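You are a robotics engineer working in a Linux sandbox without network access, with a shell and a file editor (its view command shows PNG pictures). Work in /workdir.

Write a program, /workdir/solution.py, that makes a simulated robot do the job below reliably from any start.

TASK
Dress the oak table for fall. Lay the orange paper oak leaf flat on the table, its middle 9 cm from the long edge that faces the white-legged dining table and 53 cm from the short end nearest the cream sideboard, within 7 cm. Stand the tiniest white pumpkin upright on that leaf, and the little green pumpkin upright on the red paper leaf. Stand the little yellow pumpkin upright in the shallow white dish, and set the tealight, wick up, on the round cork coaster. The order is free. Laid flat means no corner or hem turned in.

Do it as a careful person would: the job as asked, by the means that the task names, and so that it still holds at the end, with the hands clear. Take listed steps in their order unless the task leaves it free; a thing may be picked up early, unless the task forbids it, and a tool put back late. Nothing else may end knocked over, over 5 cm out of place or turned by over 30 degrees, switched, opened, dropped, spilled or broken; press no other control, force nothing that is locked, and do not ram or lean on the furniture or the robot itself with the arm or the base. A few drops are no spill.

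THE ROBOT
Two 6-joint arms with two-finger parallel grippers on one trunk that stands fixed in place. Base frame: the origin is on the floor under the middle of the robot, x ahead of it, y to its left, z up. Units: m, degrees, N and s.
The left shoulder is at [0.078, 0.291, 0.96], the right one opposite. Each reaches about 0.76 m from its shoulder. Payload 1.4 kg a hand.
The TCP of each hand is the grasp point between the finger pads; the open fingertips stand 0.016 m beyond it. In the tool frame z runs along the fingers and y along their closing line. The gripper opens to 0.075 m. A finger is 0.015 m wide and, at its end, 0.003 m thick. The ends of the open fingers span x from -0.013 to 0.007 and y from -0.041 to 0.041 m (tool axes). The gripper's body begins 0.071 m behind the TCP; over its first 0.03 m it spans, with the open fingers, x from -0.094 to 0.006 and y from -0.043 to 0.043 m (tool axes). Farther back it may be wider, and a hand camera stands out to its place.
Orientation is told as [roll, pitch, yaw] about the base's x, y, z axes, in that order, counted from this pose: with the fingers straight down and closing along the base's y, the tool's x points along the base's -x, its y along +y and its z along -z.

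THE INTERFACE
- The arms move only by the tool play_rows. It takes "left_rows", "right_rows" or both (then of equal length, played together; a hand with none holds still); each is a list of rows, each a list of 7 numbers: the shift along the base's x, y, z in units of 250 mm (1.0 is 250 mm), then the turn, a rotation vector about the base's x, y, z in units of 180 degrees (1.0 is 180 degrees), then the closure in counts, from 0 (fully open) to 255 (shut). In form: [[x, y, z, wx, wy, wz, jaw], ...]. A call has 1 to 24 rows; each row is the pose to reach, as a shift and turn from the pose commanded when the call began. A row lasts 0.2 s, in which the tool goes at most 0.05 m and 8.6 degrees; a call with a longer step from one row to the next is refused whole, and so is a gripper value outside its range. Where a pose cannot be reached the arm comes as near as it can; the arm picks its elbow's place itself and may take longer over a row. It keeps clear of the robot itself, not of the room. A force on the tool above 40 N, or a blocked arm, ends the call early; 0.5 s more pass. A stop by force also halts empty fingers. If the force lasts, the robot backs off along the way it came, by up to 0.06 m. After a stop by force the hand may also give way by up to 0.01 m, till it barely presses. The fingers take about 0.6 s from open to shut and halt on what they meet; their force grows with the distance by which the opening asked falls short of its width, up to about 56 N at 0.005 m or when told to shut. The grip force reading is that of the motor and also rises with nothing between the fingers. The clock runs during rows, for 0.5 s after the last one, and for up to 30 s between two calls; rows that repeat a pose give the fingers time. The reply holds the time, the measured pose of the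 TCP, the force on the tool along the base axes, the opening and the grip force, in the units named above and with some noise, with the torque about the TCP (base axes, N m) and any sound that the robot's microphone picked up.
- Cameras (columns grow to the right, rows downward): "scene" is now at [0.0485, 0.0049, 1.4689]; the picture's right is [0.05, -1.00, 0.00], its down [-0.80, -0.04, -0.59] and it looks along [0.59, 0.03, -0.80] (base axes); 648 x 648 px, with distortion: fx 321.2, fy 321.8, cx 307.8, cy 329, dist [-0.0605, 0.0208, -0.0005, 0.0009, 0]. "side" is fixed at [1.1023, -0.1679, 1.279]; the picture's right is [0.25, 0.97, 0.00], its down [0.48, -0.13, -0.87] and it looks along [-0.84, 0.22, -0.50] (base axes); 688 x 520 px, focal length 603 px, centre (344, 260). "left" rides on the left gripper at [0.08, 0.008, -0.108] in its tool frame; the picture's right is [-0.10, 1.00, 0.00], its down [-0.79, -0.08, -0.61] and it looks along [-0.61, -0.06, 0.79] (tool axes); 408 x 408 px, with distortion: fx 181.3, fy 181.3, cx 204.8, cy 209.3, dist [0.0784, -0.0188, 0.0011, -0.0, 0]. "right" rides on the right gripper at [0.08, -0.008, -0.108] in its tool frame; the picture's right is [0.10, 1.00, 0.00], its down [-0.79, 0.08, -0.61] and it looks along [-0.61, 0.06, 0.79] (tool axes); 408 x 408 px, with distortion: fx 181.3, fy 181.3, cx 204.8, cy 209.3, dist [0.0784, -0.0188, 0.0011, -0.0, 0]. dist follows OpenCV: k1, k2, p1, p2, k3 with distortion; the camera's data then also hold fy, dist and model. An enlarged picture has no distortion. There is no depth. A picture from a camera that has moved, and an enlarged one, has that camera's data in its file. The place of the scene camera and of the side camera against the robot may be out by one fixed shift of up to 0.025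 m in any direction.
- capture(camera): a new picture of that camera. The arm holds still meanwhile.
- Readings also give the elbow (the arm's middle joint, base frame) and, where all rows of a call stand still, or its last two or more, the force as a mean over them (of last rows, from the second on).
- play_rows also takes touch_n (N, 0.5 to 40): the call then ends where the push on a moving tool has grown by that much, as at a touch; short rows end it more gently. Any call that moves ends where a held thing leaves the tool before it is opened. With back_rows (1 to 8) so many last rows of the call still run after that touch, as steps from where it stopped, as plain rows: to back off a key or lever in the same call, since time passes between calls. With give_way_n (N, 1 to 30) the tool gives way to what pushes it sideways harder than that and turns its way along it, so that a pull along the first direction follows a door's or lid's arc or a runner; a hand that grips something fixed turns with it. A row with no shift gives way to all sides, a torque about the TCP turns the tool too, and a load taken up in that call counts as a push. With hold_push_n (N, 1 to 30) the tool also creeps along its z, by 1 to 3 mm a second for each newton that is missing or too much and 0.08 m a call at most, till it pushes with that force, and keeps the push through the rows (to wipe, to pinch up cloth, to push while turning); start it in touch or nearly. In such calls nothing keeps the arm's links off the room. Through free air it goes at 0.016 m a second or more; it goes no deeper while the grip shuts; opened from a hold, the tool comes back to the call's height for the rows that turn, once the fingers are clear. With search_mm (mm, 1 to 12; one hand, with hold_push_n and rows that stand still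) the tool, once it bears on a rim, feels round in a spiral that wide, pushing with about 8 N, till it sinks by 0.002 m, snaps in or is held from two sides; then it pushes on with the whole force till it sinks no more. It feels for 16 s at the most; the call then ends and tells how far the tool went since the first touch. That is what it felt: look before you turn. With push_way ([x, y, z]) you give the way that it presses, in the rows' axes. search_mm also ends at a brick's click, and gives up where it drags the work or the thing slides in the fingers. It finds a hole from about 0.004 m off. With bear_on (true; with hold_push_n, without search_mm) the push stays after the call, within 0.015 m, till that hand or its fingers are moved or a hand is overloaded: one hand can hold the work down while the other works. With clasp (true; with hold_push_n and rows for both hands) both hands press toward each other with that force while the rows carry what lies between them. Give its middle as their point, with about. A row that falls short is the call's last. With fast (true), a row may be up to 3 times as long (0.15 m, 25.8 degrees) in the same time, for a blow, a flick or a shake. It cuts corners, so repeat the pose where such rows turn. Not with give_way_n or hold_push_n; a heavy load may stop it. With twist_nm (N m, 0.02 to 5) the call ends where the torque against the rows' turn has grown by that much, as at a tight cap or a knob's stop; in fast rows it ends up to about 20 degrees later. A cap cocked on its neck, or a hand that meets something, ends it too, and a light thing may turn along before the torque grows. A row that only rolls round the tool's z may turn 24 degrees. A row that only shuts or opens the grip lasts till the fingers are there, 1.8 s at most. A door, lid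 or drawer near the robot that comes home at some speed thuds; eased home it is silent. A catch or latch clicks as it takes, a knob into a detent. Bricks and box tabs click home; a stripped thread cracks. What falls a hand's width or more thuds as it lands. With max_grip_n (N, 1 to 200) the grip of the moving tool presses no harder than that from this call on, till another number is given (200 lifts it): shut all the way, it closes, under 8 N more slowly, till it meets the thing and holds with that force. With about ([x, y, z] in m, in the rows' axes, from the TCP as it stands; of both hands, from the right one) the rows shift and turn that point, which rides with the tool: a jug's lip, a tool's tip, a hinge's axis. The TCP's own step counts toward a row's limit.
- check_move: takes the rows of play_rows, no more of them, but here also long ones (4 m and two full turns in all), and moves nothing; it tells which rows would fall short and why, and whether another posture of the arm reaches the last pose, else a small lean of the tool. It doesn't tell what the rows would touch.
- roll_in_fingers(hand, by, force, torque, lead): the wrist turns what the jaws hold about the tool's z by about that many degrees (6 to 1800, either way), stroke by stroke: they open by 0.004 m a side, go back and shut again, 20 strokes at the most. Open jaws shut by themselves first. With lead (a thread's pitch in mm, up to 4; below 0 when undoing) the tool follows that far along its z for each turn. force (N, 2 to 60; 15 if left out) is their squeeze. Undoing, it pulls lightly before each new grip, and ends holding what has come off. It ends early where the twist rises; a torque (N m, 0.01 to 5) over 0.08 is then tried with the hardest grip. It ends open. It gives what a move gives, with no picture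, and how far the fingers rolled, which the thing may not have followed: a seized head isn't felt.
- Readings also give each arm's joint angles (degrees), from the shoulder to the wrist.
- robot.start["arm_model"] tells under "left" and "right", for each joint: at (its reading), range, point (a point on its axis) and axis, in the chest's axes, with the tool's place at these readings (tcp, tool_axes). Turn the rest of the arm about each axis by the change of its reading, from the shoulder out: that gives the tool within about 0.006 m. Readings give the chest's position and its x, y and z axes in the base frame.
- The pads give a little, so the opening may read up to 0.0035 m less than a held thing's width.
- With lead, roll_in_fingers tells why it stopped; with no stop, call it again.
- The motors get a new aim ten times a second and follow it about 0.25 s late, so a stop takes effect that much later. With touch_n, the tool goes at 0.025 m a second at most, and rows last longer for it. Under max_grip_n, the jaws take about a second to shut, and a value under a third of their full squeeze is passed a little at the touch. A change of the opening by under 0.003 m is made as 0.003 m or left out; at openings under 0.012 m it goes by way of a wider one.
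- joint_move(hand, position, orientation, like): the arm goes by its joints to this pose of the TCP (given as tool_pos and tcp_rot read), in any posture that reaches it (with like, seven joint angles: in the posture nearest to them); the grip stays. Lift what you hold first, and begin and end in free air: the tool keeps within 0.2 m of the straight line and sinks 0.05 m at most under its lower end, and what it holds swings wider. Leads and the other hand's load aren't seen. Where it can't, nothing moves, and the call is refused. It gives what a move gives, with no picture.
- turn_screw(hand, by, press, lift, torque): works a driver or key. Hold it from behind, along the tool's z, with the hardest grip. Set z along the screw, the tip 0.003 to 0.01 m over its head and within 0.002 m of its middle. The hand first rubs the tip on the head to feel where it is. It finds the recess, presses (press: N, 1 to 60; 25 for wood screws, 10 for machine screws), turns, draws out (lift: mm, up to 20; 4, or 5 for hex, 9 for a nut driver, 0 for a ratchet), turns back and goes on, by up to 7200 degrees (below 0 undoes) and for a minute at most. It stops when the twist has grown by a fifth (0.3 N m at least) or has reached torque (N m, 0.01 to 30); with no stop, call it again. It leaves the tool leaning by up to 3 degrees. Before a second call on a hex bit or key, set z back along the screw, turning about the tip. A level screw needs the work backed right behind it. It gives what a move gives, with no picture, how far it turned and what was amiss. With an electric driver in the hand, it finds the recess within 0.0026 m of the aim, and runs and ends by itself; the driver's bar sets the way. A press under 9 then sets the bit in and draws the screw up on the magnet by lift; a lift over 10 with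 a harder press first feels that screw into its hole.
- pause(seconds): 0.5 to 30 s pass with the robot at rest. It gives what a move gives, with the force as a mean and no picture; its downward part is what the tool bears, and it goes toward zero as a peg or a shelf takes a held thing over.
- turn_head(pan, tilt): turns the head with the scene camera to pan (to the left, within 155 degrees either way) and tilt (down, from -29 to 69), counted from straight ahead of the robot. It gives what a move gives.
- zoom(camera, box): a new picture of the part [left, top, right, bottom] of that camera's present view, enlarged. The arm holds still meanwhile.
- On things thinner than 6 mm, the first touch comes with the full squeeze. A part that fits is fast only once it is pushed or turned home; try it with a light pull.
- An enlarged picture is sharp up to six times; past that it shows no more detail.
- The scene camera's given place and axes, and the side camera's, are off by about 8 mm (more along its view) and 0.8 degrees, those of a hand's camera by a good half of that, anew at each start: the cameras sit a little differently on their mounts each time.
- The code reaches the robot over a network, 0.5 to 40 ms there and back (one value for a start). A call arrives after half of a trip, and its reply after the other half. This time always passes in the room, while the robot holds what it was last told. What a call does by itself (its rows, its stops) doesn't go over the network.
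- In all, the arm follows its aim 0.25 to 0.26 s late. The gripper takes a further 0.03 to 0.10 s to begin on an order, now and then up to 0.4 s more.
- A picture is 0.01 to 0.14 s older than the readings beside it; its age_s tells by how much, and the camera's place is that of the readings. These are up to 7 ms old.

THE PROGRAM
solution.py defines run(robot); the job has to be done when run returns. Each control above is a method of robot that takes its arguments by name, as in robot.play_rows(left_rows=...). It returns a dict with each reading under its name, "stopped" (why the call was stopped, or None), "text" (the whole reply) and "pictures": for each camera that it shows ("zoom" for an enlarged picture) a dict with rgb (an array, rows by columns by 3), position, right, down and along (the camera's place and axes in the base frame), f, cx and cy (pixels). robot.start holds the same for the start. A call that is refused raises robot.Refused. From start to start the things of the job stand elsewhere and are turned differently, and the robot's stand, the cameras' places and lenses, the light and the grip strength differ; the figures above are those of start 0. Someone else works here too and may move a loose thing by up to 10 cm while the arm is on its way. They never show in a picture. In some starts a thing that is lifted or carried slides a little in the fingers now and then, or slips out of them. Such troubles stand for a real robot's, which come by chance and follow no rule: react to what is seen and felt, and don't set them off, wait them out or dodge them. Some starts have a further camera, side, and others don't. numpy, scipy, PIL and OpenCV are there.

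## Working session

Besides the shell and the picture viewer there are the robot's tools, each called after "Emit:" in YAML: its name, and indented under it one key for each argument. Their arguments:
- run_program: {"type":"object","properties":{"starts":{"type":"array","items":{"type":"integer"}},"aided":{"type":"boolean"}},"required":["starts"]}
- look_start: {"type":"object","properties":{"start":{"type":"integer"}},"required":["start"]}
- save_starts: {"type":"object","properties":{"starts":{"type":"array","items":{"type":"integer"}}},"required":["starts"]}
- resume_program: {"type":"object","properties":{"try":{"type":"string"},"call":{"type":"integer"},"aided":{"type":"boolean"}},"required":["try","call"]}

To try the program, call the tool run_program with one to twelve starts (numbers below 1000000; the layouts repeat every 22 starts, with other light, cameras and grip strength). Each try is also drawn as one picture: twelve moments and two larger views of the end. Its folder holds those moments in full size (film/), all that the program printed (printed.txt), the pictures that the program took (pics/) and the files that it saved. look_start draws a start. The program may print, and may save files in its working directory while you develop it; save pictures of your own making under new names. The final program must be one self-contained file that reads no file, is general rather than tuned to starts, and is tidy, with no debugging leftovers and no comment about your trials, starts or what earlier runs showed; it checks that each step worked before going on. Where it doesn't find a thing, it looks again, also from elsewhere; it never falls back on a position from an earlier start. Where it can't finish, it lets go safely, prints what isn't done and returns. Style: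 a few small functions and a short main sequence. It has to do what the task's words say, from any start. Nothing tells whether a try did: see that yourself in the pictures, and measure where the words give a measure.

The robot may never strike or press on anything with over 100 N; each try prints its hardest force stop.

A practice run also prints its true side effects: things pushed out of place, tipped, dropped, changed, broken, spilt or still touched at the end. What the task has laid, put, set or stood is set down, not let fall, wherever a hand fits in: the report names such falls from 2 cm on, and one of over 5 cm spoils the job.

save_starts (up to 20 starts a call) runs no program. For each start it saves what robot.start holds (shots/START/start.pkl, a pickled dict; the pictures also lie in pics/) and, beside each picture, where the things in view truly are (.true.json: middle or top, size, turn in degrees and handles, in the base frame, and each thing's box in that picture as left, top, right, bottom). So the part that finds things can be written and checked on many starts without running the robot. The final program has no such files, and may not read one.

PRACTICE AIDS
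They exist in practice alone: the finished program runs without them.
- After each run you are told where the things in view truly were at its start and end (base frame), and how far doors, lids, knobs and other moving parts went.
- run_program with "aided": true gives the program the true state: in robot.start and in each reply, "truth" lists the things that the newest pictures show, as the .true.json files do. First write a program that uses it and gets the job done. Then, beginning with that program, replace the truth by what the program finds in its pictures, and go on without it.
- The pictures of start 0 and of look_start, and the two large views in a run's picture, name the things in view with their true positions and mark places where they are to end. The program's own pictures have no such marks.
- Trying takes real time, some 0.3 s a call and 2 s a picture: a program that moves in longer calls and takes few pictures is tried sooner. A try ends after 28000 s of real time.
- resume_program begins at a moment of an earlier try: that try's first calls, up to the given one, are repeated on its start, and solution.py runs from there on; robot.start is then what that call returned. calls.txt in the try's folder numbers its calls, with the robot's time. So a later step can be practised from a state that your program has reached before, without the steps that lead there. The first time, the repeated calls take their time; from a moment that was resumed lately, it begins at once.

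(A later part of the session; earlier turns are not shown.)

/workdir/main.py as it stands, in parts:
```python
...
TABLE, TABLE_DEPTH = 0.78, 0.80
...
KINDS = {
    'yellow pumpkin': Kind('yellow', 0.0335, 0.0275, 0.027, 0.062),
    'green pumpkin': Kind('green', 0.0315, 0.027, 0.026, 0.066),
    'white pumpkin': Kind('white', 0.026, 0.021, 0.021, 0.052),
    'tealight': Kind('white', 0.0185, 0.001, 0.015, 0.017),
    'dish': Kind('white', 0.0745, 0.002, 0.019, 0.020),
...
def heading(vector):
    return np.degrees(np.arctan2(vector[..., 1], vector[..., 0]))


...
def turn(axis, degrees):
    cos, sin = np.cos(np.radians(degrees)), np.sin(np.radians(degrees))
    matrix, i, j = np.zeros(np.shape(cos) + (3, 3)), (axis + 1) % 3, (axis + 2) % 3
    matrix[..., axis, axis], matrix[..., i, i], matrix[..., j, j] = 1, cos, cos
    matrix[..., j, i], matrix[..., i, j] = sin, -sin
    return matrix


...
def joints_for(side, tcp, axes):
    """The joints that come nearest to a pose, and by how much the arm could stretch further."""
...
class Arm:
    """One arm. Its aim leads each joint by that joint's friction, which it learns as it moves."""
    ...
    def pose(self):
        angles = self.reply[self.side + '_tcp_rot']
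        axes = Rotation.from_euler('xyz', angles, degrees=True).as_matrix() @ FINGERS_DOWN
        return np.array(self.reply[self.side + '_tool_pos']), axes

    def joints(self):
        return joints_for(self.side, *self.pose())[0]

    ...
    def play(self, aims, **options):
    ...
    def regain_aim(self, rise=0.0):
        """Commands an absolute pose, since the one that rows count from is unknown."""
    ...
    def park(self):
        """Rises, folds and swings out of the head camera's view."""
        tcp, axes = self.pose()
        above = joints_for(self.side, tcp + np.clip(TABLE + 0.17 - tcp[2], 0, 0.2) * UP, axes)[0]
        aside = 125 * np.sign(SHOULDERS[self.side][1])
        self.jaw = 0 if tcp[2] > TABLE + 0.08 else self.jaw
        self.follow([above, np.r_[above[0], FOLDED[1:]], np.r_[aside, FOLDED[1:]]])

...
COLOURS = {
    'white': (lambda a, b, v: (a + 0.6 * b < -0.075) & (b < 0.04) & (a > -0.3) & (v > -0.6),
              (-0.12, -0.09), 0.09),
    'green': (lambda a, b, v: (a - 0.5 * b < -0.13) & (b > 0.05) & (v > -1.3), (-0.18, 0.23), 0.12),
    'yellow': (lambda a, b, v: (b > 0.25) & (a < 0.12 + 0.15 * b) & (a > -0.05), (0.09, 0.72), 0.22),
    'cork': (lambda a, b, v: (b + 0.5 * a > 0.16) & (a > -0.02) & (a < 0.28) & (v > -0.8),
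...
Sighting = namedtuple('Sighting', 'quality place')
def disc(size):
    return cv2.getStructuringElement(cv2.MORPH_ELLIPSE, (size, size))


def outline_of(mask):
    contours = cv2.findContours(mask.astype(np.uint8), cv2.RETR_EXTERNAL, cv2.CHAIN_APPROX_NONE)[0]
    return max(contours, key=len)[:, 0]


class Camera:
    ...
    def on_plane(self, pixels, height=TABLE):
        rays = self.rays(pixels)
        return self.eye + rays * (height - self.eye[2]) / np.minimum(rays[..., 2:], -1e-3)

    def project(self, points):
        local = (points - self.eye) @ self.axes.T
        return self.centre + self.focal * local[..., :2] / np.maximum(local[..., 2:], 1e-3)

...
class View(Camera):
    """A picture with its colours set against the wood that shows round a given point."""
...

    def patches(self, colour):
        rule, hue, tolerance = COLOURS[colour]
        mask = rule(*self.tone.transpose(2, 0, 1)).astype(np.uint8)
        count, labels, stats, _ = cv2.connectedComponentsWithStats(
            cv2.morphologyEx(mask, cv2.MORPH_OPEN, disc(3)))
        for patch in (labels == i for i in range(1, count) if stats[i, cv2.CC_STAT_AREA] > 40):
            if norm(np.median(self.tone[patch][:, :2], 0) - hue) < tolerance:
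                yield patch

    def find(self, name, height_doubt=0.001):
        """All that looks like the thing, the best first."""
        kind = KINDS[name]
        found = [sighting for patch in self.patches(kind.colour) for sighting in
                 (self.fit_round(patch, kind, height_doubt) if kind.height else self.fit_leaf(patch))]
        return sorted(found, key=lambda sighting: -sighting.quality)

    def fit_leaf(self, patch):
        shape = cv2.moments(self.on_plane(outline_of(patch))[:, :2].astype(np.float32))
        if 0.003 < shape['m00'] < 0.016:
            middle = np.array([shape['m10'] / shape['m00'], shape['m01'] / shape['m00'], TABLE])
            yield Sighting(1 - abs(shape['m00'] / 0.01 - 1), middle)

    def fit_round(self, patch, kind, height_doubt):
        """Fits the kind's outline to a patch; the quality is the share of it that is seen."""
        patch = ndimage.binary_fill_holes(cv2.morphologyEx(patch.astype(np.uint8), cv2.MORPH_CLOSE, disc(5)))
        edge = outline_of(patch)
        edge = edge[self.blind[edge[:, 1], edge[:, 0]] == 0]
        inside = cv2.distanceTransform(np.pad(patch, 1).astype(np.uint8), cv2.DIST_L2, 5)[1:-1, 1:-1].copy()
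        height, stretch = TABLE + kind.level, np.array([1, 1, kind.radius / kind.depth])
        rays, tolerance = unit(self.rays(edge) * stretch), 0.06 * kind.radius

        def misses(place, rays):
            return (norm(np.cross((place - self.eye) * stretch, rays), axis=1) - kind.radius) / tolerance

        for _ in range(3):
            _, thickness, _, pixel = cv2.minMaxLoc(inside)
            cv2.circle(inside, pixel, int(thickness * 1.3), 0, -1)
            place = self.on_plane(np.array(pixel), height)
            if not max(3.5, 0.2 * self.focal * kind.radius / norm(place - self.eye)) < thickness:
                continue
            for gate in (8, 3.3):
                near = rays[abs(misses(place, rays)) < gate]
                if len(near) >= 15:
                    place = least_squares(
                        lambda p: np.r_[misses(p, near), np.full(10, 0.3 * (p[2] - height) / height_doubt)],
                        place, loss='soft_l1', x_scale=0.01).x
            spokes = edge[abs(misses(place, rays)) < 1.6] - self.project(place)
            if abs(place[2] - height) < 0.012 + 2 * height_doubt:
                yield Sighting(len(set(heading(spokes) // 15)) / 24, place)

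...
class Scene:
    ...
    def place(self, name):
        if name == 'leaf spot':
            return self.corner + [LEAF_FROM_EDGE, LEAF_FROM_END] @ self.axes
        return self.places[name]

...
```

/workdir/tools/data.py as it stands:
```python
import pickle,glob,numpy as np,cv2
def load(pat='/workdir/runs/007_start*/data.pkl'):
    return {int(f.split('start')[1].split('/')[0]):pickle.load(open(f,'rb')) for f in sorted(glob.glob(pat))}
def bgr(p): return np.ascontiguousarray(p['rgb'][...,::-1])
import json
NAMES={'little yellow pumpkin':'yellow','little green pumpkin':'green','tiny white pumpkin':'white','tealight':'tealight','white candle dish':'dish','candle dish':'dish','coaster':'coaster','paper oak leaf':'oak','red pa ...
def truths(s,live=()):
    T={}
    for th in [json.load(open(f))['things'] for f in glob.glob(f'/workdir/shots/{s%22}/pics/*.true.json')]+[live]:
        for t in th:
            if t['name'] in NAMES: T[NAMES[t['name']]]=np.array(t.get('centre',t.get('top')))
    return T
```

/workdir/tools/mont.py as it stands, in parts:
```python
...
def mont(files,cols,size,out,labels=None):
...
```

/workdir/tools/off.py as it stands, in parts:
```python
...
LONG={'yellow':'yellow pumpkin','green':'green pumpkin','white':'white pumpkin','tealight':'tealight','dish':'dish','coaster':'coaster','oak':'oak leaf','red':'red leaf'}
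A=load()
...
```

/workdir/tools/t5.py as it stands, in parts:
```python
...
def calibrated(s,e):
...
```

```bash
cd /workdir; ls runs/010_start1/pics | tr '\n' ' ' | cut -c1-900; echo; cat runs/010_start1/pics/$(ls runs/010_start1/pics | grep json | tail -1) | cut -c1-500; cat > tools/pic.py <<'E'
import json,glob,cv2,numpy as np,sys
sys.path.insert(0,'/workdir')
def pics(run): return sorted(f for f in glob.glob(f'/workdir/runs/{run}/pics/*.png'))
def loadpic(f):
    j=json.load(open(f[:-4]+'.json')); d={k:(np.array(v) if isinstance(v,list) else v) for k,v in j.items()}; d['rgb']=cv2.imread(f)[...,::-1].copy(); return d
E
```

```text
000_left.json 000_left.png 000_right.json 000_right.png 000_scene.json 000_scene.png 000_side.json 000_side.png 005_zoom.json 005_zoom.png 010_zoom.json 010_zoom.png 013_zoom.json 013_zoom.png 015_zoom.json 015_zoom.png 016_zoom.json 016_zoom.png 018_zoom.json 018_zoom.png 019_zoom.json 019_zoom.png 023_zoom.json 023_zoom.png 024_zoom.json 024_zoom.png 029_zoom.json 029_zoom.png 030_zoom.json 030_zoom.png 034_zoom.json 034_zoom.png 037_zoom.json 037_zoom.png 039_zoom.json 039_zoom.png 069_zoom.json 069_zoom.png 070_zoom.json 070_zoom.png 075_zoom.json 075_zoom.png 077_zoom.json 077_zoom.png 080_zoom.json 080_zoom.png 101_zoom.json 101_zoom.png 103_zoom.json 103_zoom.png 106_zoom.json 106_zoom.png 108_zoom.json 108_zoom.png 110_zoom.json 110_zoom.png 112_zoom.json 112_zoom.png 116_zoom.json 116_zoom.png 130_zoom.json 130_zoom.png 132_zoom.json 132_zoom.png 134_zoom.json 134_zoom.png 137_z

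{"position": [0.0466, 0.0161, 1.4682], "right": [0.1711, -0.9853, 0.0], "down": [-0.7969, -0.1384, -0.5881], "along": [0.5794, 0.1006, -0.8088], "f": 346.1, "cx": 309.1, "cy": 328.2, "age_s": 0.042}
```

```bash
cd /workdir/tools; python3 - <<'E'
from pic import *; from mont import mont
P=pics('010_start1'); d='/workdir/runs/010_start1/pics/'
mont([d+'005_zoom.png',d+'010_zoom.png',d+'023_zoom.png',d+'034_zoom.png',d+'039_zoom.png',d+'080_zoom.png',P[-6],P[-5]],4,450,'../view/a.png')
print(P[-7:])
E
```

```text
['/workdir/runs/010_start1/pics/188_zoom.png', '/workdir/runs/010_start1/pics/208_zoom.png', '/workdir/runs/010_start1/pics/210_zoom.png', '/workdir/runs/010_start1/pics/212_zoom.png', '/workdir/runs/010_start1/pics/214_zoom.png', '/workdir/runs/010_start1/pics/216_zoom.png', '/workdir/runs/010_start1/pics/218_zoom.png']
```

View /workdir/view/a.png

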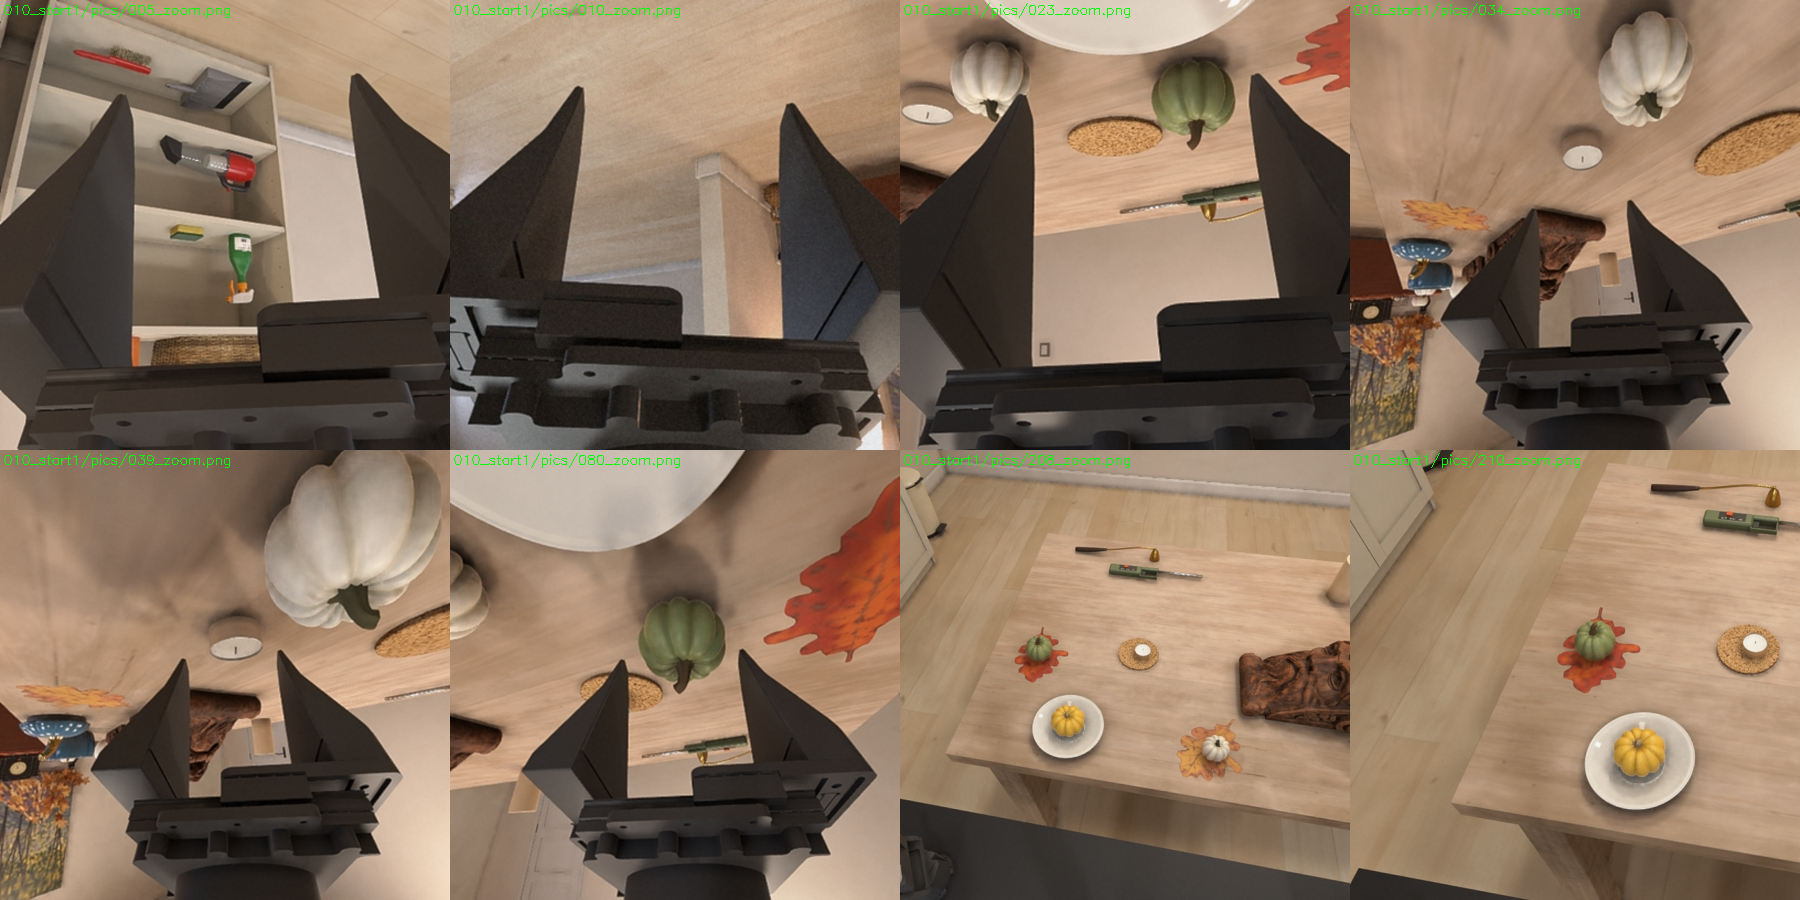

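```bash
cd /workdir/tools; cat > masks.py <<'E'
from pic import *; from mont import mont
import main as M
def show(f,around,names,half=60):
    p=loadpic(f); v=M.View(p,0,np.array([0.55,0.08,.78])); ims=[]
    for X,cols in zip(around,names):
        u=v.project(np.array(X)).astype(int); sl=np.s_[max(u[1]-half,0):u[1]+half,max(u[0]-half,0):u[0]+half]
        ims.append(p['rgb'][sl][...,::-1].copy())
        t=v.tone[sl]; ims.append(np.clip(np.dstack([128+t[...,2]*100,128+t[...,1]*400,128+t[...,0]*400]),0,255).astype(np.uint8))
        for c in cols: ims.append(np.dstack([M.COLOURS[c][0](*t.transpose(2,0,1)).astype(np.uint8)*255]*3))
    return ims,v
if __name__=='__main__':
    ims,v=show('/workdir/runs/010_start1/pics/208_zoom.png',[[.40,-.135,.79],[.585,.285,.79]],[['white','orange'],['green','red']])
    mont(ims,4,360,'../view/a.png')
    u=v.project(np.array([.40,-.14,.80])).astype(int); np.set_printoptions(precision=2,suppress=True,linewidth=200)
    print(v.tone[u[1],u[0]-40:u[0]+40:4].T)
E
python3 masks.py
```

```text
[[ 0.14  0.17  0.2   0.2   0.17  0.02 -0.07 -0.11 -0.12 -0.1  -0.08 -0.08 -0.1  -0.11 -0.07  0.19  0.24  0.26  0.22  0.01]
 [ 0.34  0.33  0.26  0.36  0.38  0.07 -0.04 -0.08 -0.07 -0.03  0.   -0.   -0.04 -0.05 -0.04  0.25  0.2   0.18  0.16  0.02]
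 [-0.18 -0.22 -0.38 -0.44 -0.4  -0.22  0.08  0.2   0.28  0.2   0.02 -0.02  0.19  0.22  0.22 -0.22 -0.24 -0.31 -0.29 -0.06]]
```

View /workdir/view/a.png

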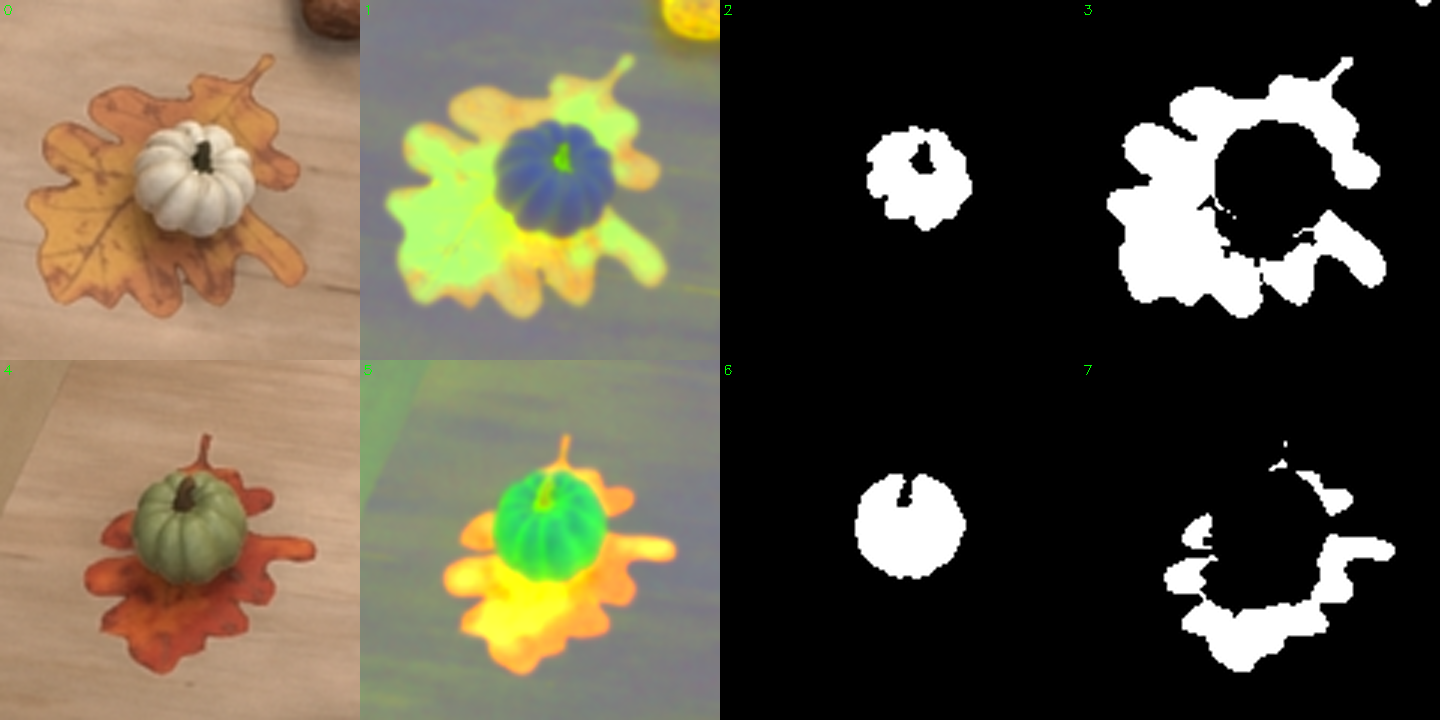

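```bash
cd /workdir; cp main.py /tmp/m.py; cat /tmp/m.py - > solution.py <<'E'

def run(robot):
    import pickle
    np.set_printoptions(precision=2,suppress=True,linewidth=200)
    a=Arm(robot,'left'); b=Arm(robot,'right'); b.park(); a.regain_aim(); L=[]
    def rd():
        r=a.reply['left_joint angles']; return np.array([-r[0],r[1],r[3],r[4],r[5]-90,-r[6]])
    def go(q,n=1,tag=''):
        q0=joints_for('left',*a.aim)[0]; a.play(np.linspace(q0,q,n+1)[1:]); L.append((tag,np.array(q),rd(),a.joints(),a.pose()[0],a.aim[0],a.reply['time']))
    for q in (np.array([-10,15,95,50,0,0.]),np.array([-10,48,45,55,0,0.])):
        go(q,24,'go')
        for i in range(4): go(q,1,'still')
        for j in range(6):
            for d in (1,2,3,2.5,2,1.5,1,0.5,0):
                go(q-np.eye(6)[j]*d,1,f'j{j}')
    pickle.dump(L,open('L.pkl','wb'))
E
```

```text
(no output)
```

Emit:
run_program:
  starts: [0]
  aided: true

```text
start 0: the program ran to its end; ended at 107 s after 121 calls; force stops 0; side effects: none; picture: runs/011_start0/film.png
truly, at the start (base frame, m): paper oak leaf middle [0.424, -0.299, 0.78], its own corners [[0.509, -0.343, 0.78], [0.404, -0.233, 0.78], [0.36, -0.301, 0.78], [0.448, -0.361, 0.78]], 100% lying open; table edge near the pumpkin candle top [0.42, -0.12, 0.78], turned 180.0 degrees; tiny white pumpkin middle [0.453, 0.013, 0.806], turned -94.0 degrees; tealight middle [0.683, -0.103, 0.788], turned -140.0 degrees; coaster top [0.66, 0.05, 0.786], turned 180.0 degrees; little green pumpkin middle [0.675, 0.156, 0.813], turned 115.0 degrees; red paper leaf middle [0.615, 0.29, 0.78], its own corners [[0.708, 0.31, 0.78], [0.556, 0.325, 0.78], [0.568, 0.246, 0.78], [0.672, 0.256, 0.78]], 100% lying open; little yellow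 pumpkin middle [0.447, 0.357, 0.811], turned 5.0 degrees; candle dish top [0.43, 0.17, 0.786], turned 180.0 degrees; white candle dish middle [0.43, 0.17, 0.79], turned 180.0 degrees; coaster middle [0.66, 0.05, 0.783], turned 180.0 degrees
truly, at the end (base frame, m): paper oak leaf middle [0.424, -0.299, 0.78], its own corners [[0.509, -0.343, 0.78], [0.404, -0.233, 0.78], [0.36, -0.301, 0.78], [0.448, -0.361, 0.78]], 100% lying open; table edge near the pumpkin candle top [0.42, -0.12, 0.78], turned 180.0 degrees; tiny white pumpkin middle [0.453, 0.013, 0.806], turned -94.0 degrees; tealight middle [0.683, -0.103, 0.788], turned -140.0 degrees; coaster top [0.66, 0.05, 0.786], turned 180.0 degrees; little green pumpkin middle [0.675, 0.156, 0.813], turned 115.0 degrees; red paper leaf middle [0.615, 0.29, 0.78], its own corners [[0.708, 0.31, 0.78], [0.556, 0.325, 0.78], [0.568, 0.246, 0.78], [0.672, 0.256, 0.78]], 100% lying open; little yellow pumpkin middle [0.447, 0.357, 0.811], turned 5.0 degrees; candle dish top [0.43, 0.17, 0.786], turned 180.0 degrees; coaster middle [0.66, 0.05, 0.783], turned 180.0 degrees; white candle dish middle [0.43, 0.17, 0.79], turned 180.0 degrees; green candle lighter middle [0.958, 0.04, 0.79], turned -90.0 degrees
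```

```bash
cd /workdir; python3 - <<'E'
import pickle,numpy as np,glob
np.set_printoptions(precision=2,suppress=True,linewidth=200)
L=pickle.load(open(sorted(glob.glob('runs/*/L.pkl'))[-1],'rb'))
for t,q,r,j,p,a,tm in L:
    if t in('go','still'): print(t,'read-cmd',r-q,'ik-read',j-r,((p-a)*1000).round(1))
for k in (0,1):
  for j in range(6):
    S=[l for l in L[k*59:(k+1)*59] if l[0]==f'j{j}']; print(k,j,'cmd-read',np.array([l[1][j]-l[2][j] for l in S]),'others drift',(S[-1][2]-S[-1][1]))
D=np.array([l[3]-l[2] for l in L]); print(D[:59].mean(0),D[:59].std(0),D[59:].mean(0),D[59:].std(0))
E
```

```text
go read-cmd [-0.1 -0.4 -0.3  0.4  0.  -0. ] ik-read [ 0.01  0.07 -0.07  0.09 -0.    0.01] [-0.4 -0.5  3.6]
still read-cmd [ 0.  -0.4 -0.3  0.4  0.  -0. ] ik-read [-0.08  0.07 -0.08  0.11  0.03 -0.07] [-0.4 -0.4  3.7]
still read-cmd [ 0.  -0.4 -0.3  0.4  0.  -0. ] ik-read [-0.08  0.07 -0.08  0.11  0.03 -0.07] [-0.4 -0.4  3.7]
still read-cmd [ 0.  -0.4 -0.3  0.4  0.  -0. ] ik-read [-0.08  0.07 -0.06  0.09  0.03 -0.07] [-0.4 -0.4  3.6]
still read-cmd [ 0.  -0.4 -0.3  0.4  0.  -0. ] ik-read [-0.08  0.07 -0.06  0.09  0.03 -0.07] [-0.4 -0.4  3.6]
go read-cmd [-0.1 -0.2 -0.5  0.4  0.  -0.1] ik-read [-0.04  0.15 -0.25  0.21  0.07 -0.02] [-0.3 -1.2  4. ]
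still read-cmd [-0.1 -0.2 -0.5  0.4  0.  -0.1] ik-read [-0.04 -0.02  0.06 -0.04  0.07 -0.02] [-0.3 -1.2  4.1]
still read-cmd [-0.1 -0.2 -0.5  0.4  0.  -0.1] ik-read [-0.04 -0.02  0.06 -0.04  0.07 -0.02] [-0.3 -1.2  4.1]
still read-cmd [-0.1 -0.2 -0.5  0.4  0.  -0.1] ik-read [-0.04  0.02 -0.01 -0.01  0.07 -0.02] [-0.2 -1.2  4.1]
still read-cmd [-0.1 -0.2 -0.5  0.4  0.  -0.1] ik-read [-0.04  0.02 -0.01 -0.01  0.07 -0.02] [-0.2 -1.2  4.1]
0 0 cmd-read [-0.5 -0.4 -0.4 -0.2  0.2  0.1  0.2  0.1  0.1] others drift [-0.1 -0.2 -0.1  0.   0.   0.1]
0 1 cmd-read [-0.8 -0.5 -0.6 -0.1  0.4  0.3  0.6  0.3  0.5] others drift [ 0.  -0.5 -0.1  0.1  0.  -0.1]
0 2 cmd-read [-0.5 -0.3 -0.2  0.3  0.4  0.5  0.5  0.3  0.4] others drift [ 0.  -0.2 -0.4  0.   0.  -0.1]
0 3 cmd-read [-0.7 -0.8 -0.6 -0.2  0.4  0.2  0.3  0.3  0.4] others drift [-0.1 -0.2 -0.2 -0.4  0.  -0. ]
0 4 cmd-read [-0.6 -0.5 -0.5  0.   0.3  0.2  0.1  0.3  0.5] others drift [ 0.  -0.2  0.1 -0.1 -0.5 -0. ]
0 5 cmd-read [-0.2 -0.3 -0.2  0.3  0.4  0.6  0.5  0.4  0.4] others drift [-0.1 -0.1  0.1 -0.1  0.  -0.4]
1 0 cmd-read [-0.4 -0.1 -0.2  0.1  0.2  0.2  0.2  0.2  0.1] others drift [-0.1 -0.2  0.1 -0.1  0.  -0. ]
1 1 cmd-read [-0.9 -1.4 -1.2 -0.5 -0.2  0.2  0.3  0.9  1. ] others drift [-0.1 -1.   0.4 -0.3  0.1 -0. ]
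1 2 cmd-read [ 0.  -1.  -0.6 -0.4 -0.6 -0.5 -0.3  0.1  0.3] others drift [-0.1 -0.2 -0.3  0.2  0.1  0.1]
1 3 cmd-read [-0.7 -0.5 -0.9 -0.2 -0.1 -0.4 -0.3 -0.1 -0.3] others drift [ 0.   0.3 -0.5  0.3  0.1  0.1]
1 4 cmd-read [-0.5 -0.8 -0.6 -0.2  0.   0.   0.2  0.2  0.3] others drift [ 0.   0.3 -0.5  0.1 -0.3 -0. ]
1 5 cmd-read [-0.4 -0.5 -0.6 -0.1  0.3  0.4  0.3  0.4  0.5] others drift [ 0.   0.4 -0.9  0.4  0.1 -0.5]
[-0.01  0.02 -0.03  0.02  0.01 -0.01] [0.04 0.05 0.06 0.06 0.04 0.05] [-0.01  0.03 -0.05  0.03 -0.    0.01] [0.04 0.08 0.14 0.1  0.05 0.05]
```

```bash
cd /workdir; cp main.py old1.py; python3 - <<'E'
s=open('main.py').read()
def rep(a,b,n=1):
    global s
    assert s.count(a)>=1,a
    s=s.replace(a,b)
a=s.index("    def patches(self, colour):"); b=s.index("    def fit_round(")
s=s[:a]+'''    def patches(self, colour):
        """Masks of a colour, each reaching to where the hue is halfway to that of its surroundings."""
        rule, typical, tolerance = COLOURS[colour]
        hue, mask = self.tone[..., :2], rule(*self.tone.transpose(2, 0, 1)).astype(np.uint8)
        mask = sum((patch for patch in pieces(mask) if norm(np.median(hue[patch], 0) - typical) < tolerance),
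                   np.zeros_like(mask))
        wide = cv2.dilate(mask, disc(7))
        own, other = (norm(hue - local_mean(hue, part), axis=2) for part in (mask, 1 - wide))
        return pieces(mask | wide & (own < other))

    def find(self, name, height_doubt=0.001):
        """All that looks like the thing, the best first."""
        kind, patches = KINDS[name], self.patches(KINDS[name].colour)
        if kind.height:
            found = [each for patch in patches for each in self.fit_round(patch, kind, height_doubt)]
        else:
            found = self.fit_leaves(patches, kind)
        return sorted(found, key=lambda sighting: -sighting.quality)

    def fit_leaves(self, patches, kind):
        """A leaf is the hull of a large patch and the small ones near it, since it may be covered."""
        edges = [self.on_plane(outline_of(patch))[:, :2].astype(np.float32) for patch in patches]
        for edge in (edge for edge in edges if 0.0015 < cv2.contourArea(edge) < 0.016):
            near = [other for other in edges if norm(other - edge.mean(0), axis=1).max() < 0.13]
            hull = cv2.moments(cv2.convexHull(np.concatenate([edge, *near])))
            middle = np.array([hull['m10'] / hull['m00'], hull['m01'] / hull['m00'], TABLE])
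            yield Sighting(1 - 2 * abs(np.sqrt(hull['m00'] / np.pi) / kind.radius - 1), middle)

'''+s[b:]
rep('''def outline_of(mask):''','''def pieces(mask):
    count, labels, stats, _ = cv2.connectedComponentsWithStats(cv2.morphologyEx(mask, cv2.MORPH_OPEN, disc(3)))
    return [labels == i for i in range(1, count) if stats[i, cv2.CC_STAT_AREA] > 25]


def local_mean(image, mask):
    weight = np.float32(mask)[..., None]
    return cv2.blur(image * weight, (15, 15)) / (cv2.blur(weight, (15, 15))[..., None] + 1e-6)


def outline_of(mask):''')
open('main.py','w').write(s)
E
cat > tools/t9.py <<'E'
import sys,time; sys.path.insert(0,'/workdir')
import main as M, old1 as O
from off import *; from t5 import calibrated; from pic import *
np.set_printoptions(precision=2,suppress=True,linewidth=200)
for lab,X in (('old',O),('new',M)):
    R={n:[] for n in M.KINDS}; t=time.time(); Z=[]
    for s in A:
        v0,x=calibrated(s,A[s]['D'][2]); T=truths(s,A[s]['D'][2]['truth']); pan=M.heading(np.array(A[s]['D'][1]['pic']['along']))
        v=X.View(A[s]['D'][2]['pic'],x[3:],M.turn(2,pan)@[0.55,0,M.TABLE]); v.axes=v0.axes
        for k,n in LONG.items():
            c=v.find(n); good=[q for q in c if np.linalg.norm((q.place-T[k])[:2])<0.03]; bad=[q.quality for q in c if np.linalg.norm((q.place-T[k])[:2])>0.03 and np.linalg.norm(q.place[:2])<.95]
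            R[n].append([good[0].quality,*((good[0].place-T[k])[:2]*1000),max(bad+[0])] if good else [0,0,0,max(bad+[0])])
        v=X.View(A[s]['D'][3]['pic'],x[3:],M.turn(2,pan)@[0.55,0,M.TABLE]); Z.append((0.799-v.find('dish',1.0)[0].place[2])*1000)
    print(lab,time.time()-t,'dish z',np.array(Z))
    for n,r in R.items(): r=np.array(r); print(f'{n:15}','q',r[:,0],'err',r[:,1:3].mean(0),r[:,1:3].std(0),'false',r[:,3].max())
    for f in pics('010_start1')[-6:-1]:
        v=X.View(loadpic(f),np.array([-.022,.006,.004]),np.array([.55,.08,.78])); print({n[:3]:(round(c[0].quality,2),*(c[0].place[:2]*1000).round().tolist()) for n in M.KINDS if (c:=v.find(n))})
E
cd tools; python3 t9.py | sed 's/np.float64//g'
```

```text
old 14.719963073730469 dish z [-7.08  2.31 -3.49 -2.33 -3.6  -0.41 -0.87  0.78]
yellow pumpkin  q [1.   1.   1.   0.71 1.   1.   1.   1.  ] err [-0.83 -1.37] [0.67 0.79] false 0.0
green pumpkin   q [1.   1.   1.   0.96 1.   1.   1.   1.  ] err [-1.03 -0.42] [0.27 0.27] false 0.4583333333333333
white pumpkin   q [1.   0.92 0.96 1.   1.   0.92 0.96 1.  ] err [ 0.3  -0.57] [0.51 0.56] false 0.5
tealight        q [1.   0.79 0.96 1.   1.   0.88 1.   1.  ] err [-0.06  0.27] [0.24 0.17] false 0.625
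dish            q [1.   0.88 1.   0.88 1.   1.   1.   1.  ] err [0.07 0.73] [0.45 0.42] false 0.4166666666666667
coaster         q [1. 1. 1. 1. 1. 1. 1. 1.] err [0.26 0.32] [0.37 0.27] false 0.0
oak leaf        q [0.91 0.93 0.92 0.92 0.93 0.93 0.91 0.9 ] err [-2.64  2.61] [1.15 1.57] false 0.7290355358234191
red leaf        q [0.97 1.   0.99 0.98 0.98 0.99 0.98 0.97] err [-1.24 -0.01] [0.45 1.02] false 0.0
{'yel': (1.0, 386.0, 171.0), 'gre': (1.0, 568.0, 288.0), 'whi': (0.42, 381.0, -138.0), 'tea': (1.0, 614.0, 42.0), 'dis': (1.0, 379.0, 170.0), 'coa': (1.0, 610.0, 52.0), 'oak': (0.74, 378.0, -118.0), 'red': (0.31, 532.0, 272.0)}
{'yel': (1.0, 385.0, 171.0), 'gre': (1.0, 569.0, 288.0), 'whi': (0.33, 893.0, 849.0), 'tea': (1.0, 614.0, 42.0), 'dis': (1.0, 379.0, 170.0), 'coa': (1.0, 609.0, 51.0), 'red': (0.36, 532.0, 272.0)}
{'yel': (0.0, 984.0, 52.0), 'gre': (0.38, 885.0, 66.0), 'whi': (0.54, 382.0, -138.0), 'tea': (1.0, 614.0, 42.0), 'dis': (0.42, 380.0, 170.0), 'coa': (1.0, 609.0, 51.0), 'oak': (0.75, 613.0, 51.0)}
{'yel': (1.0, 385.0, 178.0), 'gre': (0.96, 569.0, 295.0), 'whi': (0.5, 381.0, -133.0), 'tea': (1.0, 614.0, 48.0), 'dis': (1.0, 378.0, 177.0), 'coa': (1.0, 609.0, 58.0), 'oak': (0.64, 381.0, -104.0), 'red': (0.32, 532.0, 279.0)}
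{'yel': (1.0, 382.0, 165.0), 'gre': (0.79, 563.0, 282.0), 'whi': (0.5, 378.0, -144.0), 'tea': (1.0, 610.0, 36.0), 'dis': (1.0, 376.0, 163.0), 'coa': (1.0, 606.0, 45.0), 'oak': (0.73, 375.0, -124.0), 'red': (0.31, 528.0, 263.0)}
new 17.75967836380005 dish z [-7.19  2.31 -4.25 -2.4  -4.05 -0.41 -1.05  0.78]
yellow pumpkin  q [1.   1.   1.   0.71 1.   1.   1.   1.  ] err [-0.83 -1.37] [0.67 0.79] false 0.0
green pumpkin   q [1. 1. 1. 1. 1. 1. 1. 1.] err [-1.08 -0.4 ] [0.17 0.32] false 0.4583333333333333
white pumpkin   q [1.   0.92 0.96 1.   1.   0.96 1.   0.92] err [-0.21 -0.44] [0.44 0.44] false 0.5
tealight        q [1.   0.75 0.96 1.   1.   0.88 1.   1.  ] err [-0.06  0.27] [0.24 0.17] false 0.625
dish            q [1.   0.88 1.   0.88 1.   1.   1.   1.  ] err [0.02 0.72] [0.5  0.42] false 0.5
coaster         q [1. 1. 1. 1. 1. 1. 1. 1.] err [-0.07  0.26] [0.39 0.29] false 0.0
oak leaf        q [0.98 0.99 0.94 0.96 1.   0.96 0.98 0.98] err [-0.76 -0.31] [1.32 0.83] false 0.5627464815372323
red leaf        q [0.96 0.95 0.95 0.95 0.96 0.95 0.95 0.97] err [ 0.6  -1.95] [0.81 0.78] false 0.0
{'yel': (1.0, 386.0, 171.0), 'gre': (1.0, 566.0, 287.0), 'whi': (1.0, 379.0, -133.0), 'tea': (1.0, 613.0, 42.0), 'dis': (1.0, 379.0, 170.0), 'coa': (1.0, 609.0, 52.0), 'oak': ((0.96), 382.0, -127.0), 'red': ((0.91), 561.0, 286.0)}
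{'yel': (1.0, 385.0, 171.0), 'gre': (1.0, 565.0, 286.0), 'whi': (0.33, 891.0, 848.0), 'tea': (1.0, 613.0, 42.0), 'dis': (1.0, 379.0, 170.0), 'coa': (1.0, 608.0, 51.0), 'red': ((0.97), 563.0, 287.0)}
{'yel': (0.25, 979.0, 27.0), 'gre': (0.38, 895.0, 65.0), 'whi': (1.0, 380.0, -134.0), 'tea': (1.0, 613.0, 42.0), 'dis': (0.42, 379.0, 170.0), 'coa': (1.0, 608.0, 51.0), 'oak': ((0.95), 382.0, -127.0)}
{'yel': (1.0, 385.0, 178.0), 'gre': (1.0, 566.0, 294.0), 'whi': (1.0, 379.0, -128.0), 'tea': (1.0, 613.0, 48.0), 'dis': (1.0, 378.0, 177.0), 'coa': (1.0, 608.0, 58.0), 'oak': ((0.96), 381.0, -121.0), 'red': ((0.85), 557.0, 293.0)}
{'yel': (1.0, 382.0, 165.0), 'gre': (0.79, 560.0, 279.0), 'whi': (1.0, 376.0, -139.0), 'tea': (1.0, 609.0, 36.0), 'dis': (1.0, 376.0, 163.0), 'coa': (1.0, 605.0, 45.0), 'oak': ((0.96), 380.0, -133.0), 'red': ((0.71), 554.0, 269.0)}
```

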